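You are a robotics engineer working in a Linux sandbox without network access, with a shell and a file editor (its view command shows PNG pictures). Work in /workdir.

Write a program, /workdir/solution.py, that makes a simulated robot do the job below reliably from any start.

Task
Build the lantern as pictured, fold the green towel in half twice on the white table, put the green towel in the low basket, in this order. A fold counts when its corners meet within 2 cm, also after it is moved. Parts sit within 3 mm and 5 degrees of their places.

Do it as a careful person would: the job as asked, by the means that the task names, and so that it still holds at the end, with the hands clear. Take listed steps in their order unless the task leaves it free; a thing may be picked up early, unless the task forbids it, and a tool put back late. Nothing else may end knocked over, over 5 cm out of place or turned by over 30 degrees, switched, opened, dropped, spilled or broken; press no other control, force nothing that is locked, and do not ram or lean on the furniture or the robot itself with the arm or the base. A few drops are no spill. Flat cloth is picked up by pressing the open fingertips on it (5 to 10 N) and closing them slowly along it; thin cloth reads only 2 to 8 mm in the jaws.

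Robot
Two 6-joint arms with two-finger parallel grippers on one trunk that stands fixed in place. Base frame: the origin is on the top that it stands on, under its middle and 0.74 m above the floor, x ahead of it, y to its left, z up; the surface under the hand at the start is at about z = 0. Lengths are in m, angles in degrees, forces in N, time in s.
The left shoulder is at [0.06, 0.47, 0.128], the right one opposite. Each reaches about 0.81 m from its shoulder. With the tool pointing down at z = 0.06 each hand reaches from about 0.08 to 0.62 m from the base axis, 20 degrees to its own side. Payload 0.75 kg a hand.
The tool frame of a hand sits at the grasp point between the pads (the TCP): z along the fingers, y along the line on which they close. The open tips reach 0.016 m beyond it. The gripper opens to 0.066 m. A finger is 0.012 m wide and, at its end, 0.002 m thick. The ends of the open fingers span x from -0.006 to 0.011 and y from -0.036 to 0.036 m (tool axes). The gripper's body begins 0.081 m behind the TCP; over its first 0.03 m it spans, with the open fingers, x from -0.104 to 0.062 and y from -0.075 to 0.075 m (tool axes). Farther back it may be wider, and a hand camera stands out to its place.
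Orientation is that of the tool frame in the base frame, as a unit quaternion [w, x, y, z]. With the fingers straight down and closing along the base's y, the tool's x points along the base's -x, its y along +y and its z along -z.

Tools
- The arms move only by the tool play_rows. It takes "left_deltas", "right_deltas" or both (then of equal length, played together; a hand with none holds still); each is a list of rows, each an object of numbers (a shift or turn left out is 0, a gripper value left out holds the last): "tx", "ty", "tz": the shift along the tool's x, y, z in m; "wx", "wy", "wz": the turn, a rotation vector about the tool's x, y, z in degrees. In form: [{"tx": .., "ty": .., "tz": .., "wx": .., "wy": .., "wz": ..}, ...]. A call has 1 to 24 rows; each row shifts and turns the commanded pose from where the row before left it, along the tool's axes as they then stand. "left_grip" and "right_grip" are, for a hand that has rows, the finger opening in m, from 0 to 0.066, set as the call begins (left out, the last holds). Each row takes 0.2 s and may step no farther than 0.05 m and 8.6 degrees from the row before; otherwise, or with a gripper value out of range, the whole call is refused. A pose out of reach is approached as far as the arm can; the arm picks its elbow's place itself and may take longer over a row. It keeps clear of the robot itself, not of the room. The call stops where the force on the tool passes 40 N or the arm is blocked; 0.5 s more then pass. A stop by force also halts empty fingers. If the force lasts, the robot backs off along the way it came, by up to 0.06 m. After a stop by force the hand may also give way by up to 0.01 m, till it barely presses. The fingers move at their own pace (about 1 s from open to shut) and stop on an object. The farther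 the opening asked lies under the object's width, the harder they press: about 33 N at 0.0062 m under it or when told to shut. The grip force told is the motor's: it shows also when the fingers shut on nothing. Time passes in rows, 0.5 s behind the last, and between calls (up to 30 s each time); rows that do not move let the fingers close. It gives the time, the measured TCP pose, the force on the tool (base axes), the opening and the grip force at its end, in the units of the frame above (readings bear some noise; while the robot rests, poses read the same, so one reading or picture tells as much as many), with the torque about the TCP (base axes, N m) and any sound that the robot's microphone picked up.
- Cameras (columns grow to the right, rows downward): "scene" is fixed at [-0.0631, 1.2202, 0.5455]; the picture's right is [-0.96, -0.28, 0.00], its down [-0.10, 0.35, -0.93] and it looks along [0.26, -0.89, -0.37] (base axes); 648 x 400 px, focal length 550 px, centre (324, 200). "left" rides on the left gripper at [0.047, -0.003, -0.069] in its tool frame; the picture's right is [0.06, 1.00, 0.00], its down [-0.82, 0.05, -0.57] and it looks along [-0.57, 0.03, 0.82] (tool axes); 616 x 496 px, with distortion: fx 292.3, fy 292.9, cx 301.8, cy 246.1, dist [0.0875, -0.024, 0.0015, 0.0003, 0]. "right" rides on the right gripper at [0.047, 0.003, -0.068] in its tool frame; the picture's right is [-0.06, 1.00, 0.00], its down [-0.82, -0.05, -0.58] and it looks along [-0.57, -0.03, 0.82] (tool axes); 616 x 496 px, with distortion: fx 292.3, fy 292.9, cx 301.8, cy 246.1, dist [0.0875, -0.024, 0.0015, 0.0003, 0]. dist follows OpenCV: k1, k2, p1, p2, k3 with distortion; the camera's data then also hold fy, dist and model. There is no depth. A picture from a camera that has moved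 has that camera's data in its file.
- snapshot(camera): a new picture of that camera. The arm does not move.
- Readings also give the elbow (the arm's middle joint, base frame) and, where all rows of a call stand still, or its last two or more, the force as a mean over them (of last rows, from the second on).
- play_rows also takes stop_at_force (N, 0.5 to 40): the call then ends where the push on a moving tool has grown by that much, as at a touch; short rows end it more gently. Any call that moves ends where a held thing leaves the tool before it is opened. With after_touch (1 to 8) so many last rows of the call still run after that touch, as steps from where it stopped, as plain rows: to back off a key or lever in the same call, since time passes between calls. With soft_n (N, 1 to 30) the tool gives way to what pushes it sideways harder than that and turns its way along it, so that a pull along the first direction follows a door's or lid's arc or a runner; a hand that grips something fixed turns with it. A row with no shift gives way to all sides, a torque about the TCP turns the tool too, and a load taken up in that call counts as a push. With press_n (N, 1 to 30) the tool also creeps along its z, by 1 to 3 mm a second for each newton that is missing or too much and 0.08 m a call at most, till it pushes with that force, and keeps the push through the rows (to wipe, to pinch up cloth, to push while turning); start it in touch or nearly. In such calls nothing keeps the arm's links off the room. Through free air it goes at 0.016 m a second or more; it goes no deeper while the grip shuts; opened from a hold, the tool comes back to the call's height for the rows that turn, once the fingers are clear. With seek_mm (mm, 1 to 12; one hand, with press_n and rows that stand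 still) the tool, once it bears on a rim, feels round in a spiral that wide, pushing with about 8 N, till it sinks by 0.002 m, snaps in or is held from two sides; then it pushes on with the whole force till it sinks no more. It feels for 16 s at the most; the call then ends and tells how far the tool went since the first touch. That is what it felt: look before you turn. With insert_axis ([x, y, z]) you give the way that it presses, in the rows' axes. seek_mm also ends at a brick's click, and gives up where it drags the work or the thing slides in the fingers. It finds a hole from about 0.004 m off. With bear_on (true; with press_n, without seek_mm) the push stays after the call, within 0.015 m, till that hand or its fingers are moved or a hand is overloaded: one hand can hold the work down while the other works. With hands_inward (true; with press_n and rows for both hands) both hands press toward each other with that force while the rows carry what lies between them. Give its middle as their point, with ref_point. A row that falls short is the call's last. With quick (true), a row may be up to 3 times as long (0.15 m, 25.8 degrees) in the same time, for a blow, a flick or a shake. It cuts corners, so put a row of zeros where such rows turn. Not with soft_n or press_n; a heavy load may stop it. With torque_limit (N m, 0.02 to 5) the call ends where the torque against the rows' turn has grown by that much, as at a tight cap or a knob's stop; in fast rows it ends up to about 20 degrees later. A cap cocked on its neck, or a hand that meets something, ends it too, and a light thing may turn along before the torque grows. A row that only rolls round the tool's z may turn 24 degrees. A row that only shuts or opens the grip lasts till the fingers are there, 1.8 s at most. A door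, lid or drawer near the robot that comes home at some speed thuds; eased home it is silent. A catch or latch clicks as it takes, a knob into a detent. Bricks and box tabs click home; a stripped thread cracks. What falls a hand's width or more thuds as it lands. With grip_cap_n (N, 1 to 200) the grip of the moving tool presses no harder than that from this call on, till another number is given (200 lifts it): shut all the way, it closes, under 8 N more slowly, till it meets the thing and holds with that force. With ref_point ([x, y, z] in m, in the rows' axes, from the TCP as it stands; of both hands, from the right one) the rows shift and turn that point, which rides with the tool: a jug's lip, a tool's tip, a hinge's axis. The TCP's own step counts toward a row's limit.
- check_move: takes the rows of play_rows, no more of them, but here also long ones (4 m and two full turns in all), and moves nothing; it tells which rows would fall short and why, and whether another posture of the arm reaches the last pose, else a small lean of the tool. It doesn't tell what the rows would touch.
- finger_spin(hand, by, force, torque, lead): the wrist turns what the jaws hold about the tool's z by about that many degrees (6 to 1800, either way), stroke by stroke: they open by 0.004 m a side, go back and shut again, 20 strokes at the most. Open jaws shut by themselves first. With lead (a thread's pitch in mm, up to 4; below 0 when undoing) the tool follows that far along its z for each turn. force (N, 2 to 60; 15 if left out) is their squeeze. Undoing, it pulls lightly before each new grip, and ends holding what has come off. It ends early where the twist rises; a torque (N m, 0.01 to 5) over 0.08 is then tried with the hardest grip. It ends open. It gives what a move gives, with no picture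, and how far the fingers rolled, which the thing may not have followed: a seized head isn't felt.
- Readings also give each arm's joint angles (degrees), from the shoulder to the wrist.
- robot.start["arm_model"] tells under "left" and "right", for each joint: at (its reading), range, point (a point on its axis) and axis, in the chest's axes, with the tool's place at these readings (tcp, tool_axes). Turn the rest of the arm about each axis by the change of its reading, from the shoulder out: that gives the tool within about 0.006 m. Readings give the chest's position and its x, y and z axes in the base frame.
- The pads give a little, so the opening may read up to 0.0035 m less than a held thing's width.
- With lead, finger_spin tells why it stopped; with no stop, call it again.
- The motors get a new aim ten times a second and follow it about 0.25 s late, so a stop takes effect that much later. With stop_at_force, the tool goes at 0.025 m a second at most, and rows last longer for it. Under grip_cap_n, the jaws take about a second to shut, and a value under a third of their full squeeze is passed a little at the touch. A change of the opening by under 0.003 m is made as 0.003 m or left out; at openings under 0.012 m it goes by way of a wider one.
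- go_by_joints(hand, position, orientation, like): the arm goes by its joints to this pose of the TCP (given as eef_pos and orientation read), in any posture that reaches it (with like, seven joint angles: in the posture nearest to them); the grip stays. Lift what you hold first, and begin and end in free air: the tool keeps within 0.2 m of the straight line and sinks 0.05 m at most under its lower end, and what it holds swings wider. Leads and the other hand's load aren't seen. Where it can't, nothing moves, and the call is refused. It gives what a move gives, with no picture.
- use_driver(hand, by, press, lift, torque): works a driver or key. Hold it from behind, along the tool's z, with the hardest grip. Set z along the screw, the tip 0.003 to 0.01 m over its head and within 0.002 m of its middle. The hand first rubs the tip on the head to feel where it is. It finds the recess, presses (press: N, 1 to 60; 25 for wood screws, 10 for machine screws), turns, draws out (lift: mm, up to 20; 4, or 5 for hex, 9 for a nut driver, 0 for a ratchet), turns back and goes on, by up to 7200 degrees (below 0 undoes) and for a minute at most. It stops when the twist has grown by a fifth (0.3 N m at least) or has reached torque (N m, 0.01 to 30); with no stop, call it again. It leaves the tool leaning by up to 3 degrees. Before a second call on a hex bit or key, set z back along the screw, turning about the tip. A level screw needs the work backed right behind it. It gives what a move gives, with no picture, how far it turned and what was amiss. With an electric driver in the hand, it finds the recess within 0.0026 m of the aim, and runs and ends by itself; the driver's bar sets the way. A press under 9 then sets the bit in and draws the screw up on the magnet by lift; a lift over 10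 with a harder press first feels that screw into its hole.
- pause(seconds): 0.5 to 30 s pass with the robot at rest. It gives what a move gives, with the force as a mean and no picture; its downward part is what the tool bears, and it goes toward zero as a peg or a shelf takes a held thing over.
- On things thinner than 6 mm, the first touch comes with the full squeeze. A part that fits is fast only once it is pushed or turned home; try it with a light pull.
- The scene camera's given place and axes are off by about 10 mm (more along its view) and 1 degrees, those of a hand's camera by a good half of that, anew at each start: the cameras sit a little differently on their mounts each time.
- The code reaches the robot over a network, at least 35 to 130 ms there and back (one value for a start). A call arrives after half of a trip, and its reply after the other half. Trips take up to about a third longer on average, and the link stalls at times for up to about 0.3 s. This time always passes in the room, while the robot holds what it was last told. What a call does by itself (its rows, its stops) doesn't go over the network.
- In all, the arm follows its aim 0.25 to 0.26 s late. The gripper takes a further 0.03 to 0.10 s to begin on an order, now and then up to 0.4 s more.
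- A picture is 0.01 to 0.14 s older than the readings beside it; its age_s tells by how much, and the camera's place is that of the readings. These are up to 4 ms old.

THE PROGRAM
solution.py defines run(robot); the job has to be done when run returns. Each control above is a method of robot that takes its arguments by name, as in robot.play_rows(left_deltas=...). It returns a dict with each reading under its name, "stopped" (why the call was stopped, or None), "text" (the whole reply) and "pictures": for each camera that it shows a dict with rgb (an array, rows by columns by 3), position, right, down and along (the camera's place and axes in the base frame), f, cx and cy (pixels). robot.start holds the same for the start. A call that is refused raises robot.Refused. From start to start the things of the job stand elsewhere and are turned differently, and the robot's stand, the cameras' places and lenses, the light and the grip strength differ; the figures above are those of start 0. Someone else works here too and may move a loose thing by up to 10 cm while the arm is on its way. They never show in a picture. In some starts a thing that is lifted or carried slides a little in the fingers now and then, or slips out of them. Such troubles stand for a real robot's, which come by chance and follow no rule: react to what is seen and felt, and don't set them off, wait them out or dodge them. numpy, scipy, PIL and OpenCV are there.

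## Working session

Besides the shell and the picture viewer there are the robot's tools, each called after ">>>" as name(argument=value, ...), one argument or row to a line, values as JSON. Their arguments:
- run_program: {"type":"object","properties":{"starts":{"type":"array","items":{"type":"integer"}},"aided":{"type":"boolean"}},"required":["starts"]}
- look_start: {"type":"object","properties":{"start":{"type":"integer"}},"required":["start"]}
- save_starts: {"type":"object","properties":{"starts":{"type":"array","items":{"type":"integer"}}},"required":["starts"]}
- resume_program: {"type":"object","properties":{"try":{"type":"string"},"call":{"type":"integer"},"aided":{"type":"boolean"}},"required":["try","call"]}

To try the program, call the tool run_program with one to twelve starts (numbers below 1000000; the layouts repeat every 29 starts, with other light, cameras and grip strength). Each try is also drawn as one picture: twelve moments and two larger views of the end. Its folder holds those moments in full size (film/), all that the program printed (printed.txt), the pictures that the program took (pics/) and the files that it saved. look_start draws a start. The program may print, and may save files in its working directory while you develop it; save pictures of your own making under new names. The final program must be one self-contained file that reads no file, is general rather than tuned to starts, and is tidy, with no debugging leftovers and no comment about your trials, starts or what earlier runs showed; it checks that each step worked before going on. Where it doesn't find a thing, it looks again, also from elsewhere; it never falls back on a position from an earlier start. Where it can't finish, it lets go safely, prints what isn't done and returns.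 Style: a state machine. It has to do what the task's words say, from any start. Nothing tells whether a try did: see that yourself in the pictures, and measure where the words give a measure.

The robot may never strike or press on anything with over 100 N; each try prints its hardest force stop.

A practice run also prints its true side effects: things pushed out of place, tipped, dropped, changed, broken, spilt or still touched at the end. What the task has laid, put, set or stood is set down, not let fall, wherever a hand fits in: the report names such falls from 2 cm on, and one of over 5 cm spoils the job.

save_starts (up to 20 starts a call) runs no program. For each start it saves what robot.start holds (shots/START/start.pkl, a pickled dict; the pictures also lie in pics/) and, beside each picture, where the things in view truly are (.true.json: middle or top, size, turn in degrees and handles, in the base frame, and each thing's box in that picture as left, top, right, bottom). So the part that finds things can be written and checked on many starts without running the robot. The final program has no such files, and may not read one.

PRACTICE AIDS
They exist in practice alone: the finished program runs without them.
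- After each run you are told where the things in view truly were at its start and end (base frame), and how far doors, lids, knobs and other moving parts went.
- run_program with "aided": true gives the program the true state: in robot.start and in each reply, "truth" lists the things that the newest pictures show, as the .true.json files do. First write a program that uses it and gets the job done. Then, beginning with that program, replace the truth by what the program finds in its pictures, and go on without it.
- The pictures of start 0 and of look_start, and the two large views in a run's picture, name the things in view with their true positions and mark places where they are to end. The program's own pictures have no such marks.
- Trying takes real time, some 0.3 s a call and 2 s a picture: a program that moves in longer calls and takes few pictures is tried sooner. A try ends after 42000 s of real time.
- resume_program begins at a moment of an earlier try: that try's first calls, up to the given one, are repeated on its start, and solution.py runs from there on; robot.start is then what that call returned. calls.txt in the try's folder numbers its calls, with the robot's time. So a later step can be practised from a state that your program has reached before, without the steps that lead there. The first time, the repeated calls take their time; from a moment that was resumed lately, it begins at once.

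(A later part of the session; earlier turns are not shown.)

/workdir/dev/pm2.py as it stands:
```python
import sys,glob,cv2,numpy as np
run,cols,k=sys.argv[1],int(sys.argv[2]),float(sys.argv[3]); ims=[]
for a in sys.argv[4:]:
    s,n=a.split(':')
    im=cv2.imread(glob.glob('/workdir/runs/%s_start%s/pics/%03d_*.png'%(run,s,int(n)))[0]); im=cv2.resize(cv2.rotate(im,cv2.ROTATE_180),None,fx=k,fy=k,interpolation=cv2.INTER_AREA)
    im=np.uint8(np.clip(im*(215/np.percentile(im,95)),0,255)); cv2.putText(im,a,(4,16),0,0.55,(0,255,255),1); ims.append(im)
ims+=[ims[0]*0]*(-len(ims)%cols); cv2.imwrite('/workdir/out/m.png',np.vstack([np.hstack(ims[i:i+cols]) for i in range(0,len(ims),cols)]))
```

>>> run_program(
  starts=[440,441,442,443,444,445,446,447,448,449,450,451],
)

```text
start 440: the program ran to its end; ended at 872 s after 519 calls; force stops 0; side effects: none; picture: runs/234_start440/film.png
truly, at the start (base frame, m): lantern foot middle [0.223, 0.239, 0.015], turned 168.0 degrees; lantern cup middle [0.195, 0.448, 0.007], turned 112.0 degrees; lantern tealight middle [0.483, 0.372, 0.009], turned -81.0 degrees; lantern glass middle [0.462, 0.284, 0.035], turned 114.0 degrees; lantern band middle [0.557, 0.319, 0.008], turned -179.0 degrees; lantern crown middle [0.346, 0.543, 0.013], turned 6.0 degrees; green towel middle [0.371, -0.012, 0.004], its own corners [[0.238, -0.246, 0.003], [0.378, -0.121, 0.008], [0.489, 0.23, 0.003], [0.402, 0.047, 0.008]], 81% lying open; white table top [0.35, 0.0, 0.0], turned -90.0 degrees; low basket top [0.384, -0.358, 0.004], turned -89.0 degrees; leaflet middle [0.64, -0.022, 0.133], turned -95.0 degrees; low basket middle [0.384, -0.358, 0.034], turned -89.0 degrees
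truly, at the end (base frame, m): lantern foot middle [0.448, 0.505, 0.015], turned 106.0 degrees; lantern glass middle [0.448, 0.505, 0.059], turned 104.0 degrees; lantern band middle [0.449, 0.505, 0.032], turned -129.0 degrees; lantern crown middle [0.447, 0.505, 0.1], turned -40.0 degrees; green towel middle [0.37, -0.353, 0.017], its own corners [[0.268, -0.282, 0.007], [0.259, -0.287, 0.01], [0.264, -0.281, 0.018], [0.266, -0.276, 0.023]], 26% lying open; white table top [0.35, 0.0, 0.0], turned -90.0 degrees; low basket top [0.384, -0.358, 0.004], turned -89.0 degrees; low basket middle [0.384, -0.358, 0.034], turned -89.0 degrees; parts bin middle [0.395, -0.56, 0.063], turned -90.0 degrees; lid middle [0.7, -0.35, 0.249], turned -90.0 degrees; fabric softener middle [0.7, -0.35, 0.132], turned -90.0 degrees; laundry powder box middle [0.7, 0.35, 0.118], turned -90.0 degrees
place_foot: stopped in row 7 (left hand): the held thing left the tool
place_foot: the foot has been moved
fit_part: stopped in row 10 (left hand): the held thing left the tool
check_part: the cup does not sit in its place
pick_part: the cup has been moved
pick_part: the crown has been moved
fit_part: stopped in row 5 (left hand): the held thing left the tool
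check_part: the crown does not sit in its place
Done.

start 441: the program ran to its end; ended at 711 s after 409 calls; force stops 0; side effects: none; picture: runs/234_start441/film.png
truly, at the start (base frame, m): lantern foot middle [0.349, 0.245, 0.015], turned 161.0 degrees; lantern cup middle [0.264, 0.349, 0.007], turned 180.0 degrees; lantern tealight middle [0.23, 0.44, 0.009], turned -58.0 degrees; lantern glass middle [0.45, 0.496, 0.035], turned 28.0 degrees; lantern band middle [0.503, 0.371, 0.008], turned 5.0 degrees; lantern crown middle [0.37, 0.379, 0.013], turned -78.0 degrees; green towel middle [0.371, -0.062, 0.004], its own corners [[0.237, -0.296, 0.003], [0.378, -0.171, 0.008], [0.489, 0.18, 0.003], [0.402, -0.003, 0.008]], 81% lying open; white table top [0.35, -0.05, 0.0], turned -90.0 degrees; leaflet middle [0.635, -0.053, 0.133], turned -92.0 degrees; low basket middle [0.432, -0.413, 0.034], turned -90.0 degrees
truly, at the end (base frame, m): lantern foot middle [0.328, 0.491, 0.015], turned -160.0 degrees; lantern glass middle [0.328, 0.491, 0.059], turned 88.0 degrees; lantern band middle [0.329, 0.492, 0.032], turned 91.0 degrees; lantern crown middle [0.327, 0.491, 0.1], turned -47.0 degrees; green towel middle [0.427, -0.408, 0.016], its own corners [[0.312, -0.352, 0.007], [0.306, -0.353, 0.012], [0.306, -0.35, 0.018], [0.317, -0.347, 0.025]], 28% lying open; white table top [0.35, -0.05, 0.0], turned -90.0 degrees; low basket top [0.432, -0.413, 0.004], turned -90.0 degrees; low basket middle [0.432, -0.413, 0.034], turned -90.0 degrees; parts bin middle [0.395, -0.61, 0.063], turned -90.0 degrees; lid middle [0.7, -0.4, 0.249], turned -90.0 degrees; parts bin middle [0.65, 0.51, 0.063], turned -90.0 degrees; fabric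 softener middle [0.7, -0.4, 0.132], turned -90.0 degrees; laundry powder box middle [0.7, 0.3, 0.118], turned -90.0 degrees
truly, parts that move: washing machine start button slides from 0 (shut) to 2 (open) mm: -0 at the start, -0 to -0 on the way, -0 at the end
pick_part: the tealight has been moved
Done.

start 442: the program ran to its end; ended at 689 s after 413 calls; force stops 0; side effects: none; picture: runs/234_start442/film.png
truly, at the start (base frame, m): lantern foot middle [0.139, 0.131, 0.015], turned 148.0 degrees; lantern cup middle [0.267, 0.408, 0.007], turned -86.0 degrees; lantern tealight middle [0.35, 0.235, 0.009], turned -60.0 degrees; lantern glass middle [0.539, 0.197, 0.035], turned 154.0 degrees; lantern band middle [0.445, 0.315, 0.008], turned 156.0 degrees; lantern crown middle [0.174, 0.343, 0.013], turned 86.0 degrees; green towel middle [0.371, -0.112, 0.004], its own corners [[0.237, -0.346, 0.003], [0.378, -0.221, 0.008], [0.489, 0.13, 0.003], [0.402, -0.053, 0.008]], 81% lying open; white table top [0.35, -0.1, 0.0], turned -90.0 degrees; low basket top [0.407, -0.45, 0.004], turned -89.0 degrees; leaflet middle [0.653, -0.1, 0.133], turned -87.0 degrees; laundry powder box middle [0.7, 0.25, 0.118], turned -90.0 degrees; low basket middle [0.407, -0.45, 0.034], turned -89.0 degrees; parts bin middle [0.65, 0.46, 0.063], turned -90.0 degrees
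truly, at the end (base frame, m): lantern foot middle [0.377, 0.421, 0.015], turned -142.0 degrees; lantern glass middle [0.377, 0.422, 0.059], turned 174.0 degrees; lantern band middle [0.378, 0.422, 0.032], turned 169.0 degrees; lantern crown middle [0.378, 0.422, 0.1], turned 127.0 degrees; green towel middle [0.402, -0.444, 0.017], its own corners [[0.291, -0.384, 0.007], [0.285, -0.382, 0.013], [0.29, -0.38, 0.019], [0.296, -0.375, 0.023]], 27% lying open; white table top [0.35, -0.1, 0.0], turned -90.0 degrees; low basket top [0.407, -0.45, 0.004], turned -89.0 degrees; low basket middle [0.407, -0.45, 0.034], turned -89.0 degrees; parts bin middle [0.395, -0.66, 0.063], turned -90.0 degrees; parts bin middle [0.65, 0.46, 0.063], turned -90.0 degrees; fabric softener middle [0.7, -0.45, 0.132], turned -90.0 degrees
truly, parts that move: washing machine start button slides from 0 (shut) to 2 (open) mm: -0 at the start, -0 to -0 on the way, -0 at the end
Done.

start 443: the program ran to its end; ended at 891 s after 570 calls; force stops 0; side effects: none; picture: runs/234_start443/film.png
truly, at the start (base frame, m): lantern foot middle [0.117, 0.14, 0.015], turned 4.0 degrees; lantern cup middle [0.349, 0.216, 0.007], turned -60.0 degrees; lantern tealight middle [0.499, 0.31, 0.009], turned -14.0 degrees; lantern glass middle [0.501, 0.219, 0.035], turned 113.0 degrees; lantern band middle [0.291, 0.386, 0.008], turned 102.0 degrees; lantern crown middle [0.021, 0.237, 0.013], turned -83.0 degrees; green towel middle [0.343, -0.126, 0.004], its own corners [[0.21, -0.36, 0.003], [0.351, -0.235, 0.008], [0.461, 0.116, 0.003], [0.374, -0.067, 0.008]], 81% lying open; white table top [0.35, -0.1, 0.0], turned -90.0 degrees; low basket top [0.459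, -0.453, 0.004], turned -87.0 degrees; leaflet middle [0.638, -0.085, 0.133], turned -92.0 degrees; low basket middle [0.459, -0.453, 0.034], turned -87.0 degrees; laundry powder box middle [0.7, 0.25, 0.118], turned -90.0 degrees
truly, at the end (base frame, m): lantern foot middle [0.403, 0.436, 0.015], turned 73.0 degrees; lantern glass middle [0.403, 0.437, 0.059], turned 133.0 degrees; lantern band middle [0.403, 0.437, 0.032], turned 107.0 degrees; lantern crown middle [0.404, 0.437, 0.1], turned 15.0 degrees; green towel middle [0.415, -0.436, 0.017], its own corners [[0.296, -0.378, 0.007], [0.288, -0.384, 0.012], [0.311, -0.369, 0.02], [0.309, -0.377, 0.027]], 27% lying open; white table top [0.35, -0.1, 0.0], turned -90.0 degrees; low basket top [0.458, -0.452, 0.004], turned -87.0 degrees; low basket middle [0.458, -0.452, 0.034], turned -87.0 degrees; parts bin middle [0.395, -0.66, 0.063], turned -90.0 degrees; lid middle [0.7, -0.45, 0.249], turned -90.0 degrees; parts bin middle [0.65, 0.46, 0.063], turned -90.0 degrees; washing machine start button middle [0.213, 0.745, 0.021], slid to -0.0 (shut 0.0, open 0.002); fabric softener middle [0.7, -0.45, 0.132], turned -90.0 degrees
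truly, parts that move: washing machine start button slides from 0 (shut) to 2 (open) mm: -0 at the start, -0 to -0 on the way, -0 at the end
pick_part: the fingers have missed the band
Not done: the corners of the towel are not seen to meet

start 444: the program ran to its end; ended at 782 s after 463 calls; force stops 0; side effects: none; picture: runs/234_start444/film.png
truly, at the start (base frame, m): lantern foot middle [0.141, 0.184, 0.015], turned -78.0 degrees; lantern cup middle [0.386, 0.445, 0.007], turned -2.0 degrees; lantern tealight middle [0.081, 0.289, 0.009], turned 32.0 degrees; lantern glass middle [0.552, 0.216, 0.035], turned -13.0 degrees; lantern band middle [0.272, 0.33, 0.008], turned -167.0 degrees; lantern crown middle [0.343, 0.22, 0.013], turned 152.0 degrees; green towel middle [0.371, -0.112, 0.004], its own corners [[0.238, -0.346, 0.003], [0.378, -0.221, 0.008], [0.489, 0.13, 0.003], [0.402, -0.053, 0.008]], 81% lying open; white table top [0.35, -0.1, 0.0], turned -90.0 degrees; low basket top [0.389, -0.456, 0.004], turned -91.0 degrees; leaflet middle [0.656, -0.124, 0.133], turned -90.0 degrees; laundry powder box middle [0.7, 0.25, 0.118], turned -90.0 degrees
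truly, at the end (base frame, m): lantern foot middle [0.275, 0.453, 0.015], turned -8.0 degrees; lantern glass middle [0.275, 0.453, 0.059], turned 28.0 degrees; lantern band middle [0.276, 0.453, 0.032], turned -139.0 degrees; lantern crown middle [0.275, 0.453, 0.1], turned -168.0 degrees; green towel middle [0.388, -0.468, 0.016], its own corners [[0.285, -0.392, 0.007], [0.276, -0.388, 0.016], [0.281, -0.405, 0.023], [0.282, -0.405, 0.028]], 26% lying open; white table top [0.35, -0.1, 0.0], turned -90.0 degrees; low basket top [0.389, -0.456, 0.004], turned -91.0 degrees; low basket middle [0.389, -0.456, 0.034], turned -91.0 degrees; parts bin middle [0.395, -0.66, 0.063], turned -90.0 degrees; lid middle [0.7, -0.45, 0.249], turned -90.0 degrees; fabric softener middle [0.7, -0.45, 0.132], turned -90.0 degrees; parts bin middle [0.65, 0.46, 0.063], turned -90.0 degrees
truly, parts that move: washing machine start button slides from 0 (shut) to 2 (open) mm: -0 at the start, -0 to -0 on the way, -0 at the end
pick_part: the fingers have missed the band
Done.

start 445: the program ran to its end; ended at 743 s after 421 calls; force stops 0; side effects: none; picture: runs/234_start445/film.png
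truly, at the start (base frame, m): lantern foot middle [0.25, 0.448, 0.015], turned -96.0 degrees; lantern cup middle [0.178, 0.316, 0.007], turned -46.0 degrees; lantern tealight middle [0.347, 0.594, 0.009], turned -167.0 degrees; lantern glass middle [0.366, 0.498, 0.035], turned 93.0 degrees; lantern band middle [0.582, 0.505, 0.008], turned 28.0 degrees; lantern crown middle [0.404, 0.37, 0.013], turned 5.0 degrees; green towel middle [0.371, 0.088, 0.004], its own corners [[0.237, -0.146, 0.003], [0.378, -0.021, 0.008], [0.489, 0.33, 0.003], [0.402, 0.147, 0.008]], 81% lying open; white table top [0.35, 0.1, 0.0], turned -90.0 degrees; low basket top [0.366, -0.256, 0.004], turned -89.0 degrees; parts bin middle [0.395, -0.46, 0.063], turned -90.0 degrees; low basket middle [0.366, -0.256, 0.034], turned -89.0 degrees; parts bin middle [0.65, -0.46, 0.063], turned -90.0 degrees; lid middle [0.7, -0.25, 0.249], turned -90.0 degrees; fabric softener middle [0.7, -0.25, 0.132], turned -90.0 degrees
truly, at the end (base frame, m): lantern foot middle [0.219, 0.634, 0.015], turned -40.0 degrees; lantern glass middle [0.22, 0.635, 0.059], turned 132.0 degrees; lantern band middle [0.219, 0.634, 0.032], turned -141.0 degrees; lantern crown middle [0.22, 0.634, 0.1], turned 63.0 degrees; green towel middle [0.356, -0.262, 0.017], its own corners [[0.252, -0.179, 0.007], [0.249, -0.184, 0.013], [0.252, -0.19, 0.024], [0.257, -0.187, 0.03]], 27% lying open; white table top [0.35, 0.1, 0.0], turned -90.0 degrees; low basket top [0.366, -0.256, 0.004], turned -89.0 degrees; parts bin middle [0.395, -0.46, 0.063], turned -90.0 degrees; low basket middle [0.366, -0.256, 0.034], turned -89.0 degrees; parts bin middle [0.65, -0.46, 0.063], turned -90.0 degrees; lid middle [0.7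, -0.25, 0.249], turned -90.0 degrees; laundry powder box middle [0.7, 0.45, 0.118], turned -90.0 degrees
place_foot: stopped in row 4 (left hand): the held thing left the tool
Done.

start 446: the program ran to its end; ended at 670 s after 397 calls; force stops 0; side effects: none; picture: runs/234_start446/film.png
truly, at the start (base frame, m): lantern foot middle [0.187, 0.151, 0.015], turned 120.0 degrees; lantern cup middle [0.524, 0.125, 0.007], turned -84.0 degrees; lantern tealight middle [0.304, 0.174, 0.009], turned 174.0 degrees; lantern glass middle [0.411, 0.269, 0.035], turned -107.0 degrees; lantern band middle [0.347, 0.455, 0.008], turned 5.0 degrees; lantern crown middle [0.53, 0.238, 0.013], turned -146.0 degrees; green towel middle [0.371, -0.112, 0.004], its own corners [[0.237, -0.346, 0.003], [0.378, -0.221, 0.008], [0.489, 0.13, 0.003], [0.402, -0.053, 0.008]], 81% lying open; white table top [0.35, -0.1, 0.0], turned -90.0 degrees; low basket top [0.377, -0.463, 0.004], turned -90.0 degrees; leaflet middle [0.661, -0.132, 0.133], turned -91.0 degrees; low basket middle [0.377, -0.463, 0.034], turned -90.0 degrees; laundry powder box middle [0.7, 0.25, 0.118], turned -90.0 degrees
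truly, at the end (base frame, m): lantern foot middle [0.242, 0.387, 0.015], turned 165.0 degrees; lantern glass middle [0.243, 0.387, 0.059], turned -98.0 degrees; lantern band middle [0.243, 0.387, 0.032], turned -14.0 degrees; lantern crown middle [0.242, 0.388, 0.1], turned -116.0 degrees; green towel middle [0.373, -0.46, 0.017], its own corners [[0.264, -0.391, 0.007], [0.254, -0.395, 0.016], [0.261, -0.396, 0.02], [0.265, -0.401, 0.027]], 26% lying open; white table top [0.35, -0.1, 0.0], turned -90.0 degrees; low basket top [0.377, -0.463, 0.004], turned -90.0 degrees; low basket middle [0.377, -0.463, 0.034], turned -90.0 degrees; parts bin middle [0.395, -0.66, 0.063], turned -90.0 degrees; lid middle [0.7, -0.45, 0.249], turned -90.0 degrees; washing machine start button middle [0.214, 0.745, 0.021], slid to -0.0 (shut 0.0, open 0.002); parts bin middle [0.65, 0.46, 0.063], turned -90.0 degrees; fabric softener middle [0.7, -0.45, 0.132], turned -90.0 degrees
truly, parts that move: washing machine start button slides from 0 (shut) to 2 (open) mm: -0 at the start, -0 to -0 on the way, -0 at the end
Done.

start 447: the program ran to its end; ended at 799 s after 462 calls; force stops 0; side effects: none; picture: runs/234_start447/film.png
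truly, at the start (base frame, m): lantern foot middle [0.16, 0.131, 0.015], turned -118.0 degrees; lantern cup middle [0.277, 0.189, 0.007], turned 27.0 degrees; lantern tealight middle [0.507, 0.17, 0.009], turned -15.0 degrees; lantern glass middle [0.342, 0.339, 0.035], turned 134.0 degrees; lantern band middle [0.543, 0.304, 0.008], turned -126.0 degrees; lantern crown middle [0.166, 0.352, 0.013], turned 25.0 degrees; green towel middle [0.328, -0.108, 0.004], its own corners [[0.206, -0.348, 0.003], [0.341, -0.217, 0.008], [0.435, 0.139, 0.003], [0.357, -0.047, 0.008]], 81% lying open; white table top [0.35, -0.1, 0.0], turned -90.0 degrees; low basket top [0.364, -0.455, 0.004], turned -88.0 degrees; leaflet middle [0.644, -0.091, 0.133], turned -88.0 degrees; low basket middle [0.364, -0.455, 0.034], turned -88.0 degrees; laundry powder box middle [0.7, 0.25, 0.118], turned -90.0 degrees
truly, at the end (base frame, m): lantern foot middle [0.415, 0.433, 0.015], turned -48.0 degrees; lantern glass middle [0.414, 0.434, 0.059], turned 154.0 degrees; lantern band middle [0.415, 0.434, 0.032], turned -56.0 degrees; lantern crown middle [0.414, 0.434, 0.1], turned 67.0 degrees; green towel middle [0.355, -0.447, 0.02], its own corners [[0.266, -0.379, 0.013], [0.249, -0.38, 0.015], [0.247, -0.384, 0.02], [0.247, -0.382, 0.029]], 25% lying open; white table top [0.35, -0.1, 0.0], turned -90.0 degrees; low basket top [0.364, -0.455, 0.004], turned -88.0 degrees; low basket middle [0.364, -0.455, 0.034], turned -88.0 degrees; parts bin middle [0.395, -0.66, 0.063], turned -90.0 degrees; lid middle [0.7, -0.45, 0.249], turned -90.0 degrees; parts bin middle [0.65, 0.46, 0.063], turned -90.0 degrees; fabric softener middle [0.7, -0.45, 0.132], turned -90.0 degrees
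truly, parts that move: washing machine start button slides from 0 (shut) to 2 (open) mm: -0 at the start, -0 to -0 on the way, -0 at the end
pick_part: the fingers have missed the band
pick_part: the crown is not held as it should be
put_back: stopped in row 1 (left hand): the held thing left the tool
Done.

start 448: the program ran to its end; ended at 812 s after 474 calls; force stops 0; side effects: none; picture: runs/234_start448/film.png
truly, at the start (base frame, m): lantern foot middle [0.314, 0.181, 0.015], turned -98.0 degrees; lantern cup middle [0.3, 0.396, 0.007], turned 127.0 degrees; lantern tealight middle [0.38, 0.299, 0.009], turned 3.0 degrees; lantern glass middle [0.47, 0.228, 0.035], turned -88.0 degrees; lantern band middle [0.474, 0.323, 0.008], turned -30.0 degrees; lantern crown middle [0.202, 0.253, 0.013], turned -41.0 degrees; green towel middle [0.387, -0.113, 0.004], its own corners [[0.254, -0.347, 0.003], [0.395, -0.222, 0.008], [0.505, 0.129, 0.003], [0.418, -0.054, 0.008]], 81% lying open; white table top [0.35, -0.1, 0.0], turned -90.0 degrees; low basket top [0.399, -0.453, 0.004], turned -90.0 degrees; leaflet middle [0.648, -0.105, 0.133], turned -93.0 degrees; low basket middle [0.399, -0.453, 0.034], turned -90.0 degrees; laundry powder box middle [0.7, 0.25, 0.118], turned -90.0 degrees
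truly, at the end (base frame, m): lantern foot middle [0.408, 0.431, 0.015], turned -59.0 degrees; lantern glass middle [0.41, 0.43, 0.059], turned -58.0 degrees; lantern band middle [0.409, 0.43, 0.032], turned 0.0 degrees; lantern crown middle [0.409, 0.431, 0.1], turned 8.0 degrees; green towel middle [0.405, -0.452, 0.019], its own corners [[0.338, -0.379, 0.011], [0.309, -0.375, 0.007], [0.309, -0.369, 0.015], [0.311, -0.366, 0.022]], 26% lying open; white table top [0.35, -0.1, 0.0], turned -90.0 degrees; low basket top [0.399, -0.453, 0.004], turned -90.0 degrees; low basket middle [0.399, -0.453, 0.034], turned -90.0 degrees; parts bin middle [0.395, -0.66, 0.063], turned -90.0 degrees; lid middle [0.7, -0.45, 0.249], turned -90.0 degrees; parts bin middle [0.65, 0.46, 0.063], turned -90.0 degrees; fabric softener middle [0.7, -0.45, 0.132], turned -90.0 degrees
truly, parts that move: washing machine start button slides from 0 (shut) to 2 (open) mm: -0 at the start, -0 to -0 on the way, -0 at the end
pick_part: stopped in row 5 (left hand): the held thing left the tool
pick_part: the fingers have missed the band
pick_up_towel: the fingers have not caught all layers
Done.

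start 449: the program ran to its end; ended at 740 s after 449 calls; force stops 0; side effects: none; picture: runs/234_start449/film.png
truly, at the start (base frame, m): lantern foot middle [0.416, 0.208, 0.015], turned -89.0 degrees; lantern cup middle [0.208, 0.188, 0.007], turned -88.0 degrees; lantern tealight middle [0.214, 0.04, 0.009], turned 145.0 degrees; lantern glass middle [0.154, 0.304, 0.035], turned 5.0 degrees; lantern band middle [0.316, 0.342, 0.008], turned 150.0 degrees; lantern crown middle [0.524, 0.315, 0.013], turned 101.0 degrees; green towel middle [0.388, -0.112, 0.004], its own corners [[0.251, -0.344, 0.003], [0.394, -0.221, 0.008], [0.51, 0.128, 0.003], [0.42, -0.054, 0.008]], 81% lying open; white table top [0.35, -0.1, 0.0], turned -90.0 degrees; low basket top [0.405, -0.469, 0.004], turned -91.0 degrees; leaflet middle [0.654, -0.117, 0.133], turned -86.0 degrees; laundry powder box middle [0.7, 0.25, 0.118], turned -90.0 degrees
truly, at the end (base frame, m): lantern foot middle [0.408, 0.434, 0.015], turned -60.0 degrees; lantern glass middle [0.408, 0.434, 0.059], turned 48.0 degrees; lantern band middle [0.409, 0.433, 0.032], turned 179.0 degrees; lantern crown middle [0.408, 0.435, 0.1], turned -159.0 degrees; green towel middle [0.398, -0.462, 0.017], its own corners [[0.29, -0.402, 0.007], [0.284, -0.394, 0.013], [0.287, -0.394, 0.019], [0.292, -0.389, 0.024]], 26% lying open; white table top [0.35, -0.1, 0.0], turned -90.0 degrees; low basket top [0.405, -0.469, 0.004], turned -91.0 degrees; low basket middle [0.405, -0.469, 0.034], turned -91.0 degrees; parts bin middle [0.395, -0.66, 0.063], turned -90.0 degrees; lid middle [0.7, -0.45, 0.249], turned -90.0 degrees; parts bin middle [0.65, 0.46, 0.063], turned -90.0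 degrees; washing machine start button middle [0.214, 0.745, 0.021], slid to -0.0 (shut 0.0, open 0.002); fabric softener middle [0.7, -0.45, 0.132], turned -90.0 degrees
truly, parts that move: washing machine start button slides from 0 (shut) to 2 (open) mm: -0 at the start, -0 to -0 on the way, -0 at the end
pick_part: the fingers have missed the band
pick_part: the fingers have missed the band
Done.

start 450: the program ran to its end; ended at 705 s after 427 calls; force stops 0; side effects: none; picture: runs/234_start450/film.png
truly, at the start (base frame, m): lantern foot middle [0.107, 0.12, 0.015], turned 91.0 degrees; lantern cup middle [0.212, 0.229, 0.007], turned 178.0 degrees; lantern tealight middle [0.297, 0.203, 0.009], turned 147.0 degrees; lantern glass middle [0.401, 0.209, 0.035], turned 47.0 degrees; lantern band middle [0.451, 0.375, 0.008], turned 132.0 degrees; lantern crown middle [0.33, 0.401, 0.013], turned 67.0 degrees; green towel middle [0.371, -0.112, 0.004], its own corners [[0.237, -0.346, 0.003], [0.378, -0.221, 0.008], [0.489, 0.13, 0.003], [0.402, -0.053, 0.008]], 81% lying open; white table top [0.35, -0.1, 0.0], turned -90.0 degrees; low basket top [0.41, -0.461, 0.004], turned -89.0 degrees; leaflet middle [0.629, -0.094, 0.133], turned -90.0 degrees; low basket middle [0.41, -0.461, 0.034], turned -89.0 degrees; lid middle [0.7, -0.45, 0.249], turned -90.0 degrees; laundry powder box middle [0.7, 0.25, 0.118], turned -90.0 degrees; fabric softener middle [0.7, -0.45, 0.132], turned -90.0 degrees
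truly, at the end (base frame, m): lantern foot middle [0.408, 0.477, 0.015], turned 90.0 degrees; lantern glass middle [0.407, 0.478, 0.059], turned 16.0 degrees; lantern band middle [0.407, 0.477, 0.032], turned 109.0 degrees; lantern crown middle [0.407, 0.478, 0.1], turned -22.0 degrees; green towel middle [0.403, -0.457, 0.017], its own corners [[0.295, -0.39, 0.007], [0.29, -0.388, 0.013], [0.298, -0.383, 0.019], [0.301, -0.378, 0.024]], 27% lying open; white table top [0.35, -0.1, 0.0], turned -90.0 degrees; low basket top [0.41, -0.461, 0.004], turned -89.0 degrees; low basket middle [0.41, -0.461, 0.034], turned -89.0 degrees; parts bin middle [0.395, -0.66, 0.063], turned -90.0 degrees; lid middle [0.7, -0.45, 0.249], turned -90.0 degrees; parts bin middle [0.65, 0.46, 0.063], turned -90.0 degrees; fabric softener middle [0.7, -0.45, 0.132], turned -90.0 degrees
truly, parts that move: washing machine start button slides from 0 (shut) to 2 (open) mm: -0 at the start, -0 to -0 on the way, -0 at the end
pick_part: the band has been moved
Done.

start 451: the program ran to its end; ended at 735 s after 452 calls; force stops 0; side effects: none; picture: runs/234_start451/film.png
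truly, at the start (base frame, m): lantern foot middle [0.123, 0.089, 0.015], turned 93.0 degrees; lantern cup middle [0.277, 0.417, 0.007], turned -162.0 degrees; lantern tealight middle [0.242, 0.203, 0.009], turned -162.0 degrees; lantern glass middle [0.499, 0.201, 0.035], turned -82.0 degrees; lantern band middle [0.317, 0.298, 0.008], turned 112.0 degrees; lantern crown middle [0.159, 0.291, 0.013], turned -77.0 degrees; green towel middle [0.371, -0.112, 0.004], its own corners [[0.238, -0.346, 0.003], [0.378, -0.221, 0.008], [0.489, 0.13, 0.003], [0.402, -0.053, 0.008]], 81% lying open; white table top [0.35, -0.1, 0.0], turned -90.0 degrees; low basket top [0.363, -0.461, 0.004], turned -87.0 degrees; leaflet middle [0.627, -0.117, 0.133], turned -91.0 degrees; low basket middle [0.363, -0.461, 0.034], turned -87.0 degrees; laundry powder box middle [0.7, 0.25, 0.118], turned -90.0 degrees
truly, at the end (base frame, m): lantern foot middle [0.39, 0.417, 0.015], turned 162.0 degrees; lantern glass middle [0.39, 0.418, 0.059], turned -52.0 degrees; lantern band middle [0.391, 0.418, 0.032], turned 144.0 degrees; lantern crown middle [0.391, 0.418, 0.1], turned -18.0 degrees; green towel middle [0.36, -0.453, 0.019], its own corners [[0.263, -0.392, 0.007], [0.255, -0.388, 0.011], [0.247, -0.388, 0.018], [0.258, -0.389, 0.028]], 26% lying open; white table top [0.35, -0.1, 0.0], turned -90.0 degrees; low basket top [0.363, -0.461, 0.004], turned -87.0 degrees; low basket middle [0.363, -0.461, 0.034], turned -87.0 degrees; parts bin middle [0.395, -0.66, 0.063], turned -90.0 degrees; lid middle [0.7, -0.45, 0.249], turned -90.0 degrees; parts bin middle [0.65, 0.46, 0.063], turned -90.0 degrees; fabric softener middle [0.7, -0.45, 0.132], turned -90.0 degrees
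truly, parts that move: washing machine start button slides from 0 (shut) to 2 (open) mm: -0 at the start, -0 to -0 on the way, -0 at the end
place_foot: stopped in row 6 (left hand): the held thing left the tool
place_foot: the foot has been moved
pick_part: stopped in row 4 (left hand): the held thing left the tool
Done.
```

```bash
cd /workdir && cp solution.py final_234.py && cat > dev/spread.py <<'E'
import sys,numpy as np
for l in sys.stdin:
    n,*v=l.split(); c=np.array(v,float).reshape(4,2); d=np.linalg.norm(c[:,None]-c,axis=2)
    print(n,'%.1f'%d.max(),np.unravel_index(d.argmax(),d.shape)[0],np.unravel_index(d.argmax(),d.shape)[1],'s',(c-c[0])[1:,0],'o',-(c-c[0])[1:,1])
E
python3 dev/spread.py <<'E'
440 268 282 259 287 264 281 266 276
441 312 352 306 353 306 350 317 347
442 291 384 285 382 290 380 296 375
443 296 378 288 384 311 369 309 377
444 285 392 276 388 281 405 282 405
445 252 179 249 184 252 190 257 187
446 264 391 254 395 261 396 265 401
447 266 379 249 380 247 384 247 382
448 338 379 309 375 309 369 311 366
449 290 402 284 394 287 394 292 389
450 295 390 290 388 298 383 301 378
451 263 392 255 388 247 388 258 389
E
for s in 443 447 448; do echo $s $(ls runs/234_start$s/pics | grep png | tail -36 | sed 's/.png//;s/_right/r/;s/_left/l/'| tr '\n' ' '); done
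```

```text
440 13.0 1 3 s [-9. -4. -2.] o [-5.  1.  6.]
441 12.5 1 3 s [-6. -6.  5.] o [-1.  2.  5.]
442 13.0 1 3 s [-6. -1.  5.] o [2. 4. 9.]
443 27.5 1 2 s [-8. 15. 13.] o [-6.  9.  1.]
444 18.0 1 3 s [-9. -4. -3.] o [  4. -13. -13.]
445 11.0 0 2 s [-3.  0.  5.] o [ -5. -11.  -8.]
446 12.5 1 3 s [-10.  -3.   1.] o [ -4.  -5. -10.]
447 19.6 0 2 s [-17. -19. -19.] o [-1. -5. -3.]
448 30.7 0 2 s [-29. -29. -27.] o [ 4. 10. 13.]
449 13.2 0 3 s [-6. -3.  2.] o [ 8.  8. 13.]
450 14.9 1 3 s [-5.  3.  6.] o [ 2.  7. 12.]
451 16.5 0 2 s [ -8. -16.  -5.] o [4. 4. 3.]
443 388l 403l 409l 411l 413l 418r 419r 435r 436r 455r 456r 471r 472r 487r 488r 502r 503r 522r 523r 525r 526r 528r 543r 546r 552r 554r 556r 557r 573r 574r 589r 590r 606r 607r 619r 620r
447 326r 339l 352r 353l 361l 364r 366r 370r 372l 390l 393r 395r 397r 398r 401l 417l 419l 425l 427l 430r 434l 437r 438r 454r 455r 471r 472r 474r 475r 477r 495r 498r 504r 506r 508r 509r
448 382l 384l 387r 390r 392l 396r 397r 400l 416l 423l 425l 427l 430r 431r 449r 450r 452r 453r 455r 471r 473r 475r 478l 480l 483r 485r 486r 489r 490r 492r 506r 509r 516r 518r 520r 521r
```

```bash
cd /workdir && python3 dev/pm2.py 234 4 0.7 443:403 443:413 443:419 443:436 443:456 443:472 443:488 443:503 443:523 443:526 443:543 443:557 443:574 443:590 443:607 443:620; cp out/m.png out/m1.png; python3 dev/pm2.py 234 4 0.7 448:427 448:431 448:450 448:453 448:486 448:490 448:506 448:521 447:434 447:438 447:455 447:472 447:475 447:495 447:498 447:509
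```

```text
(no output)
```

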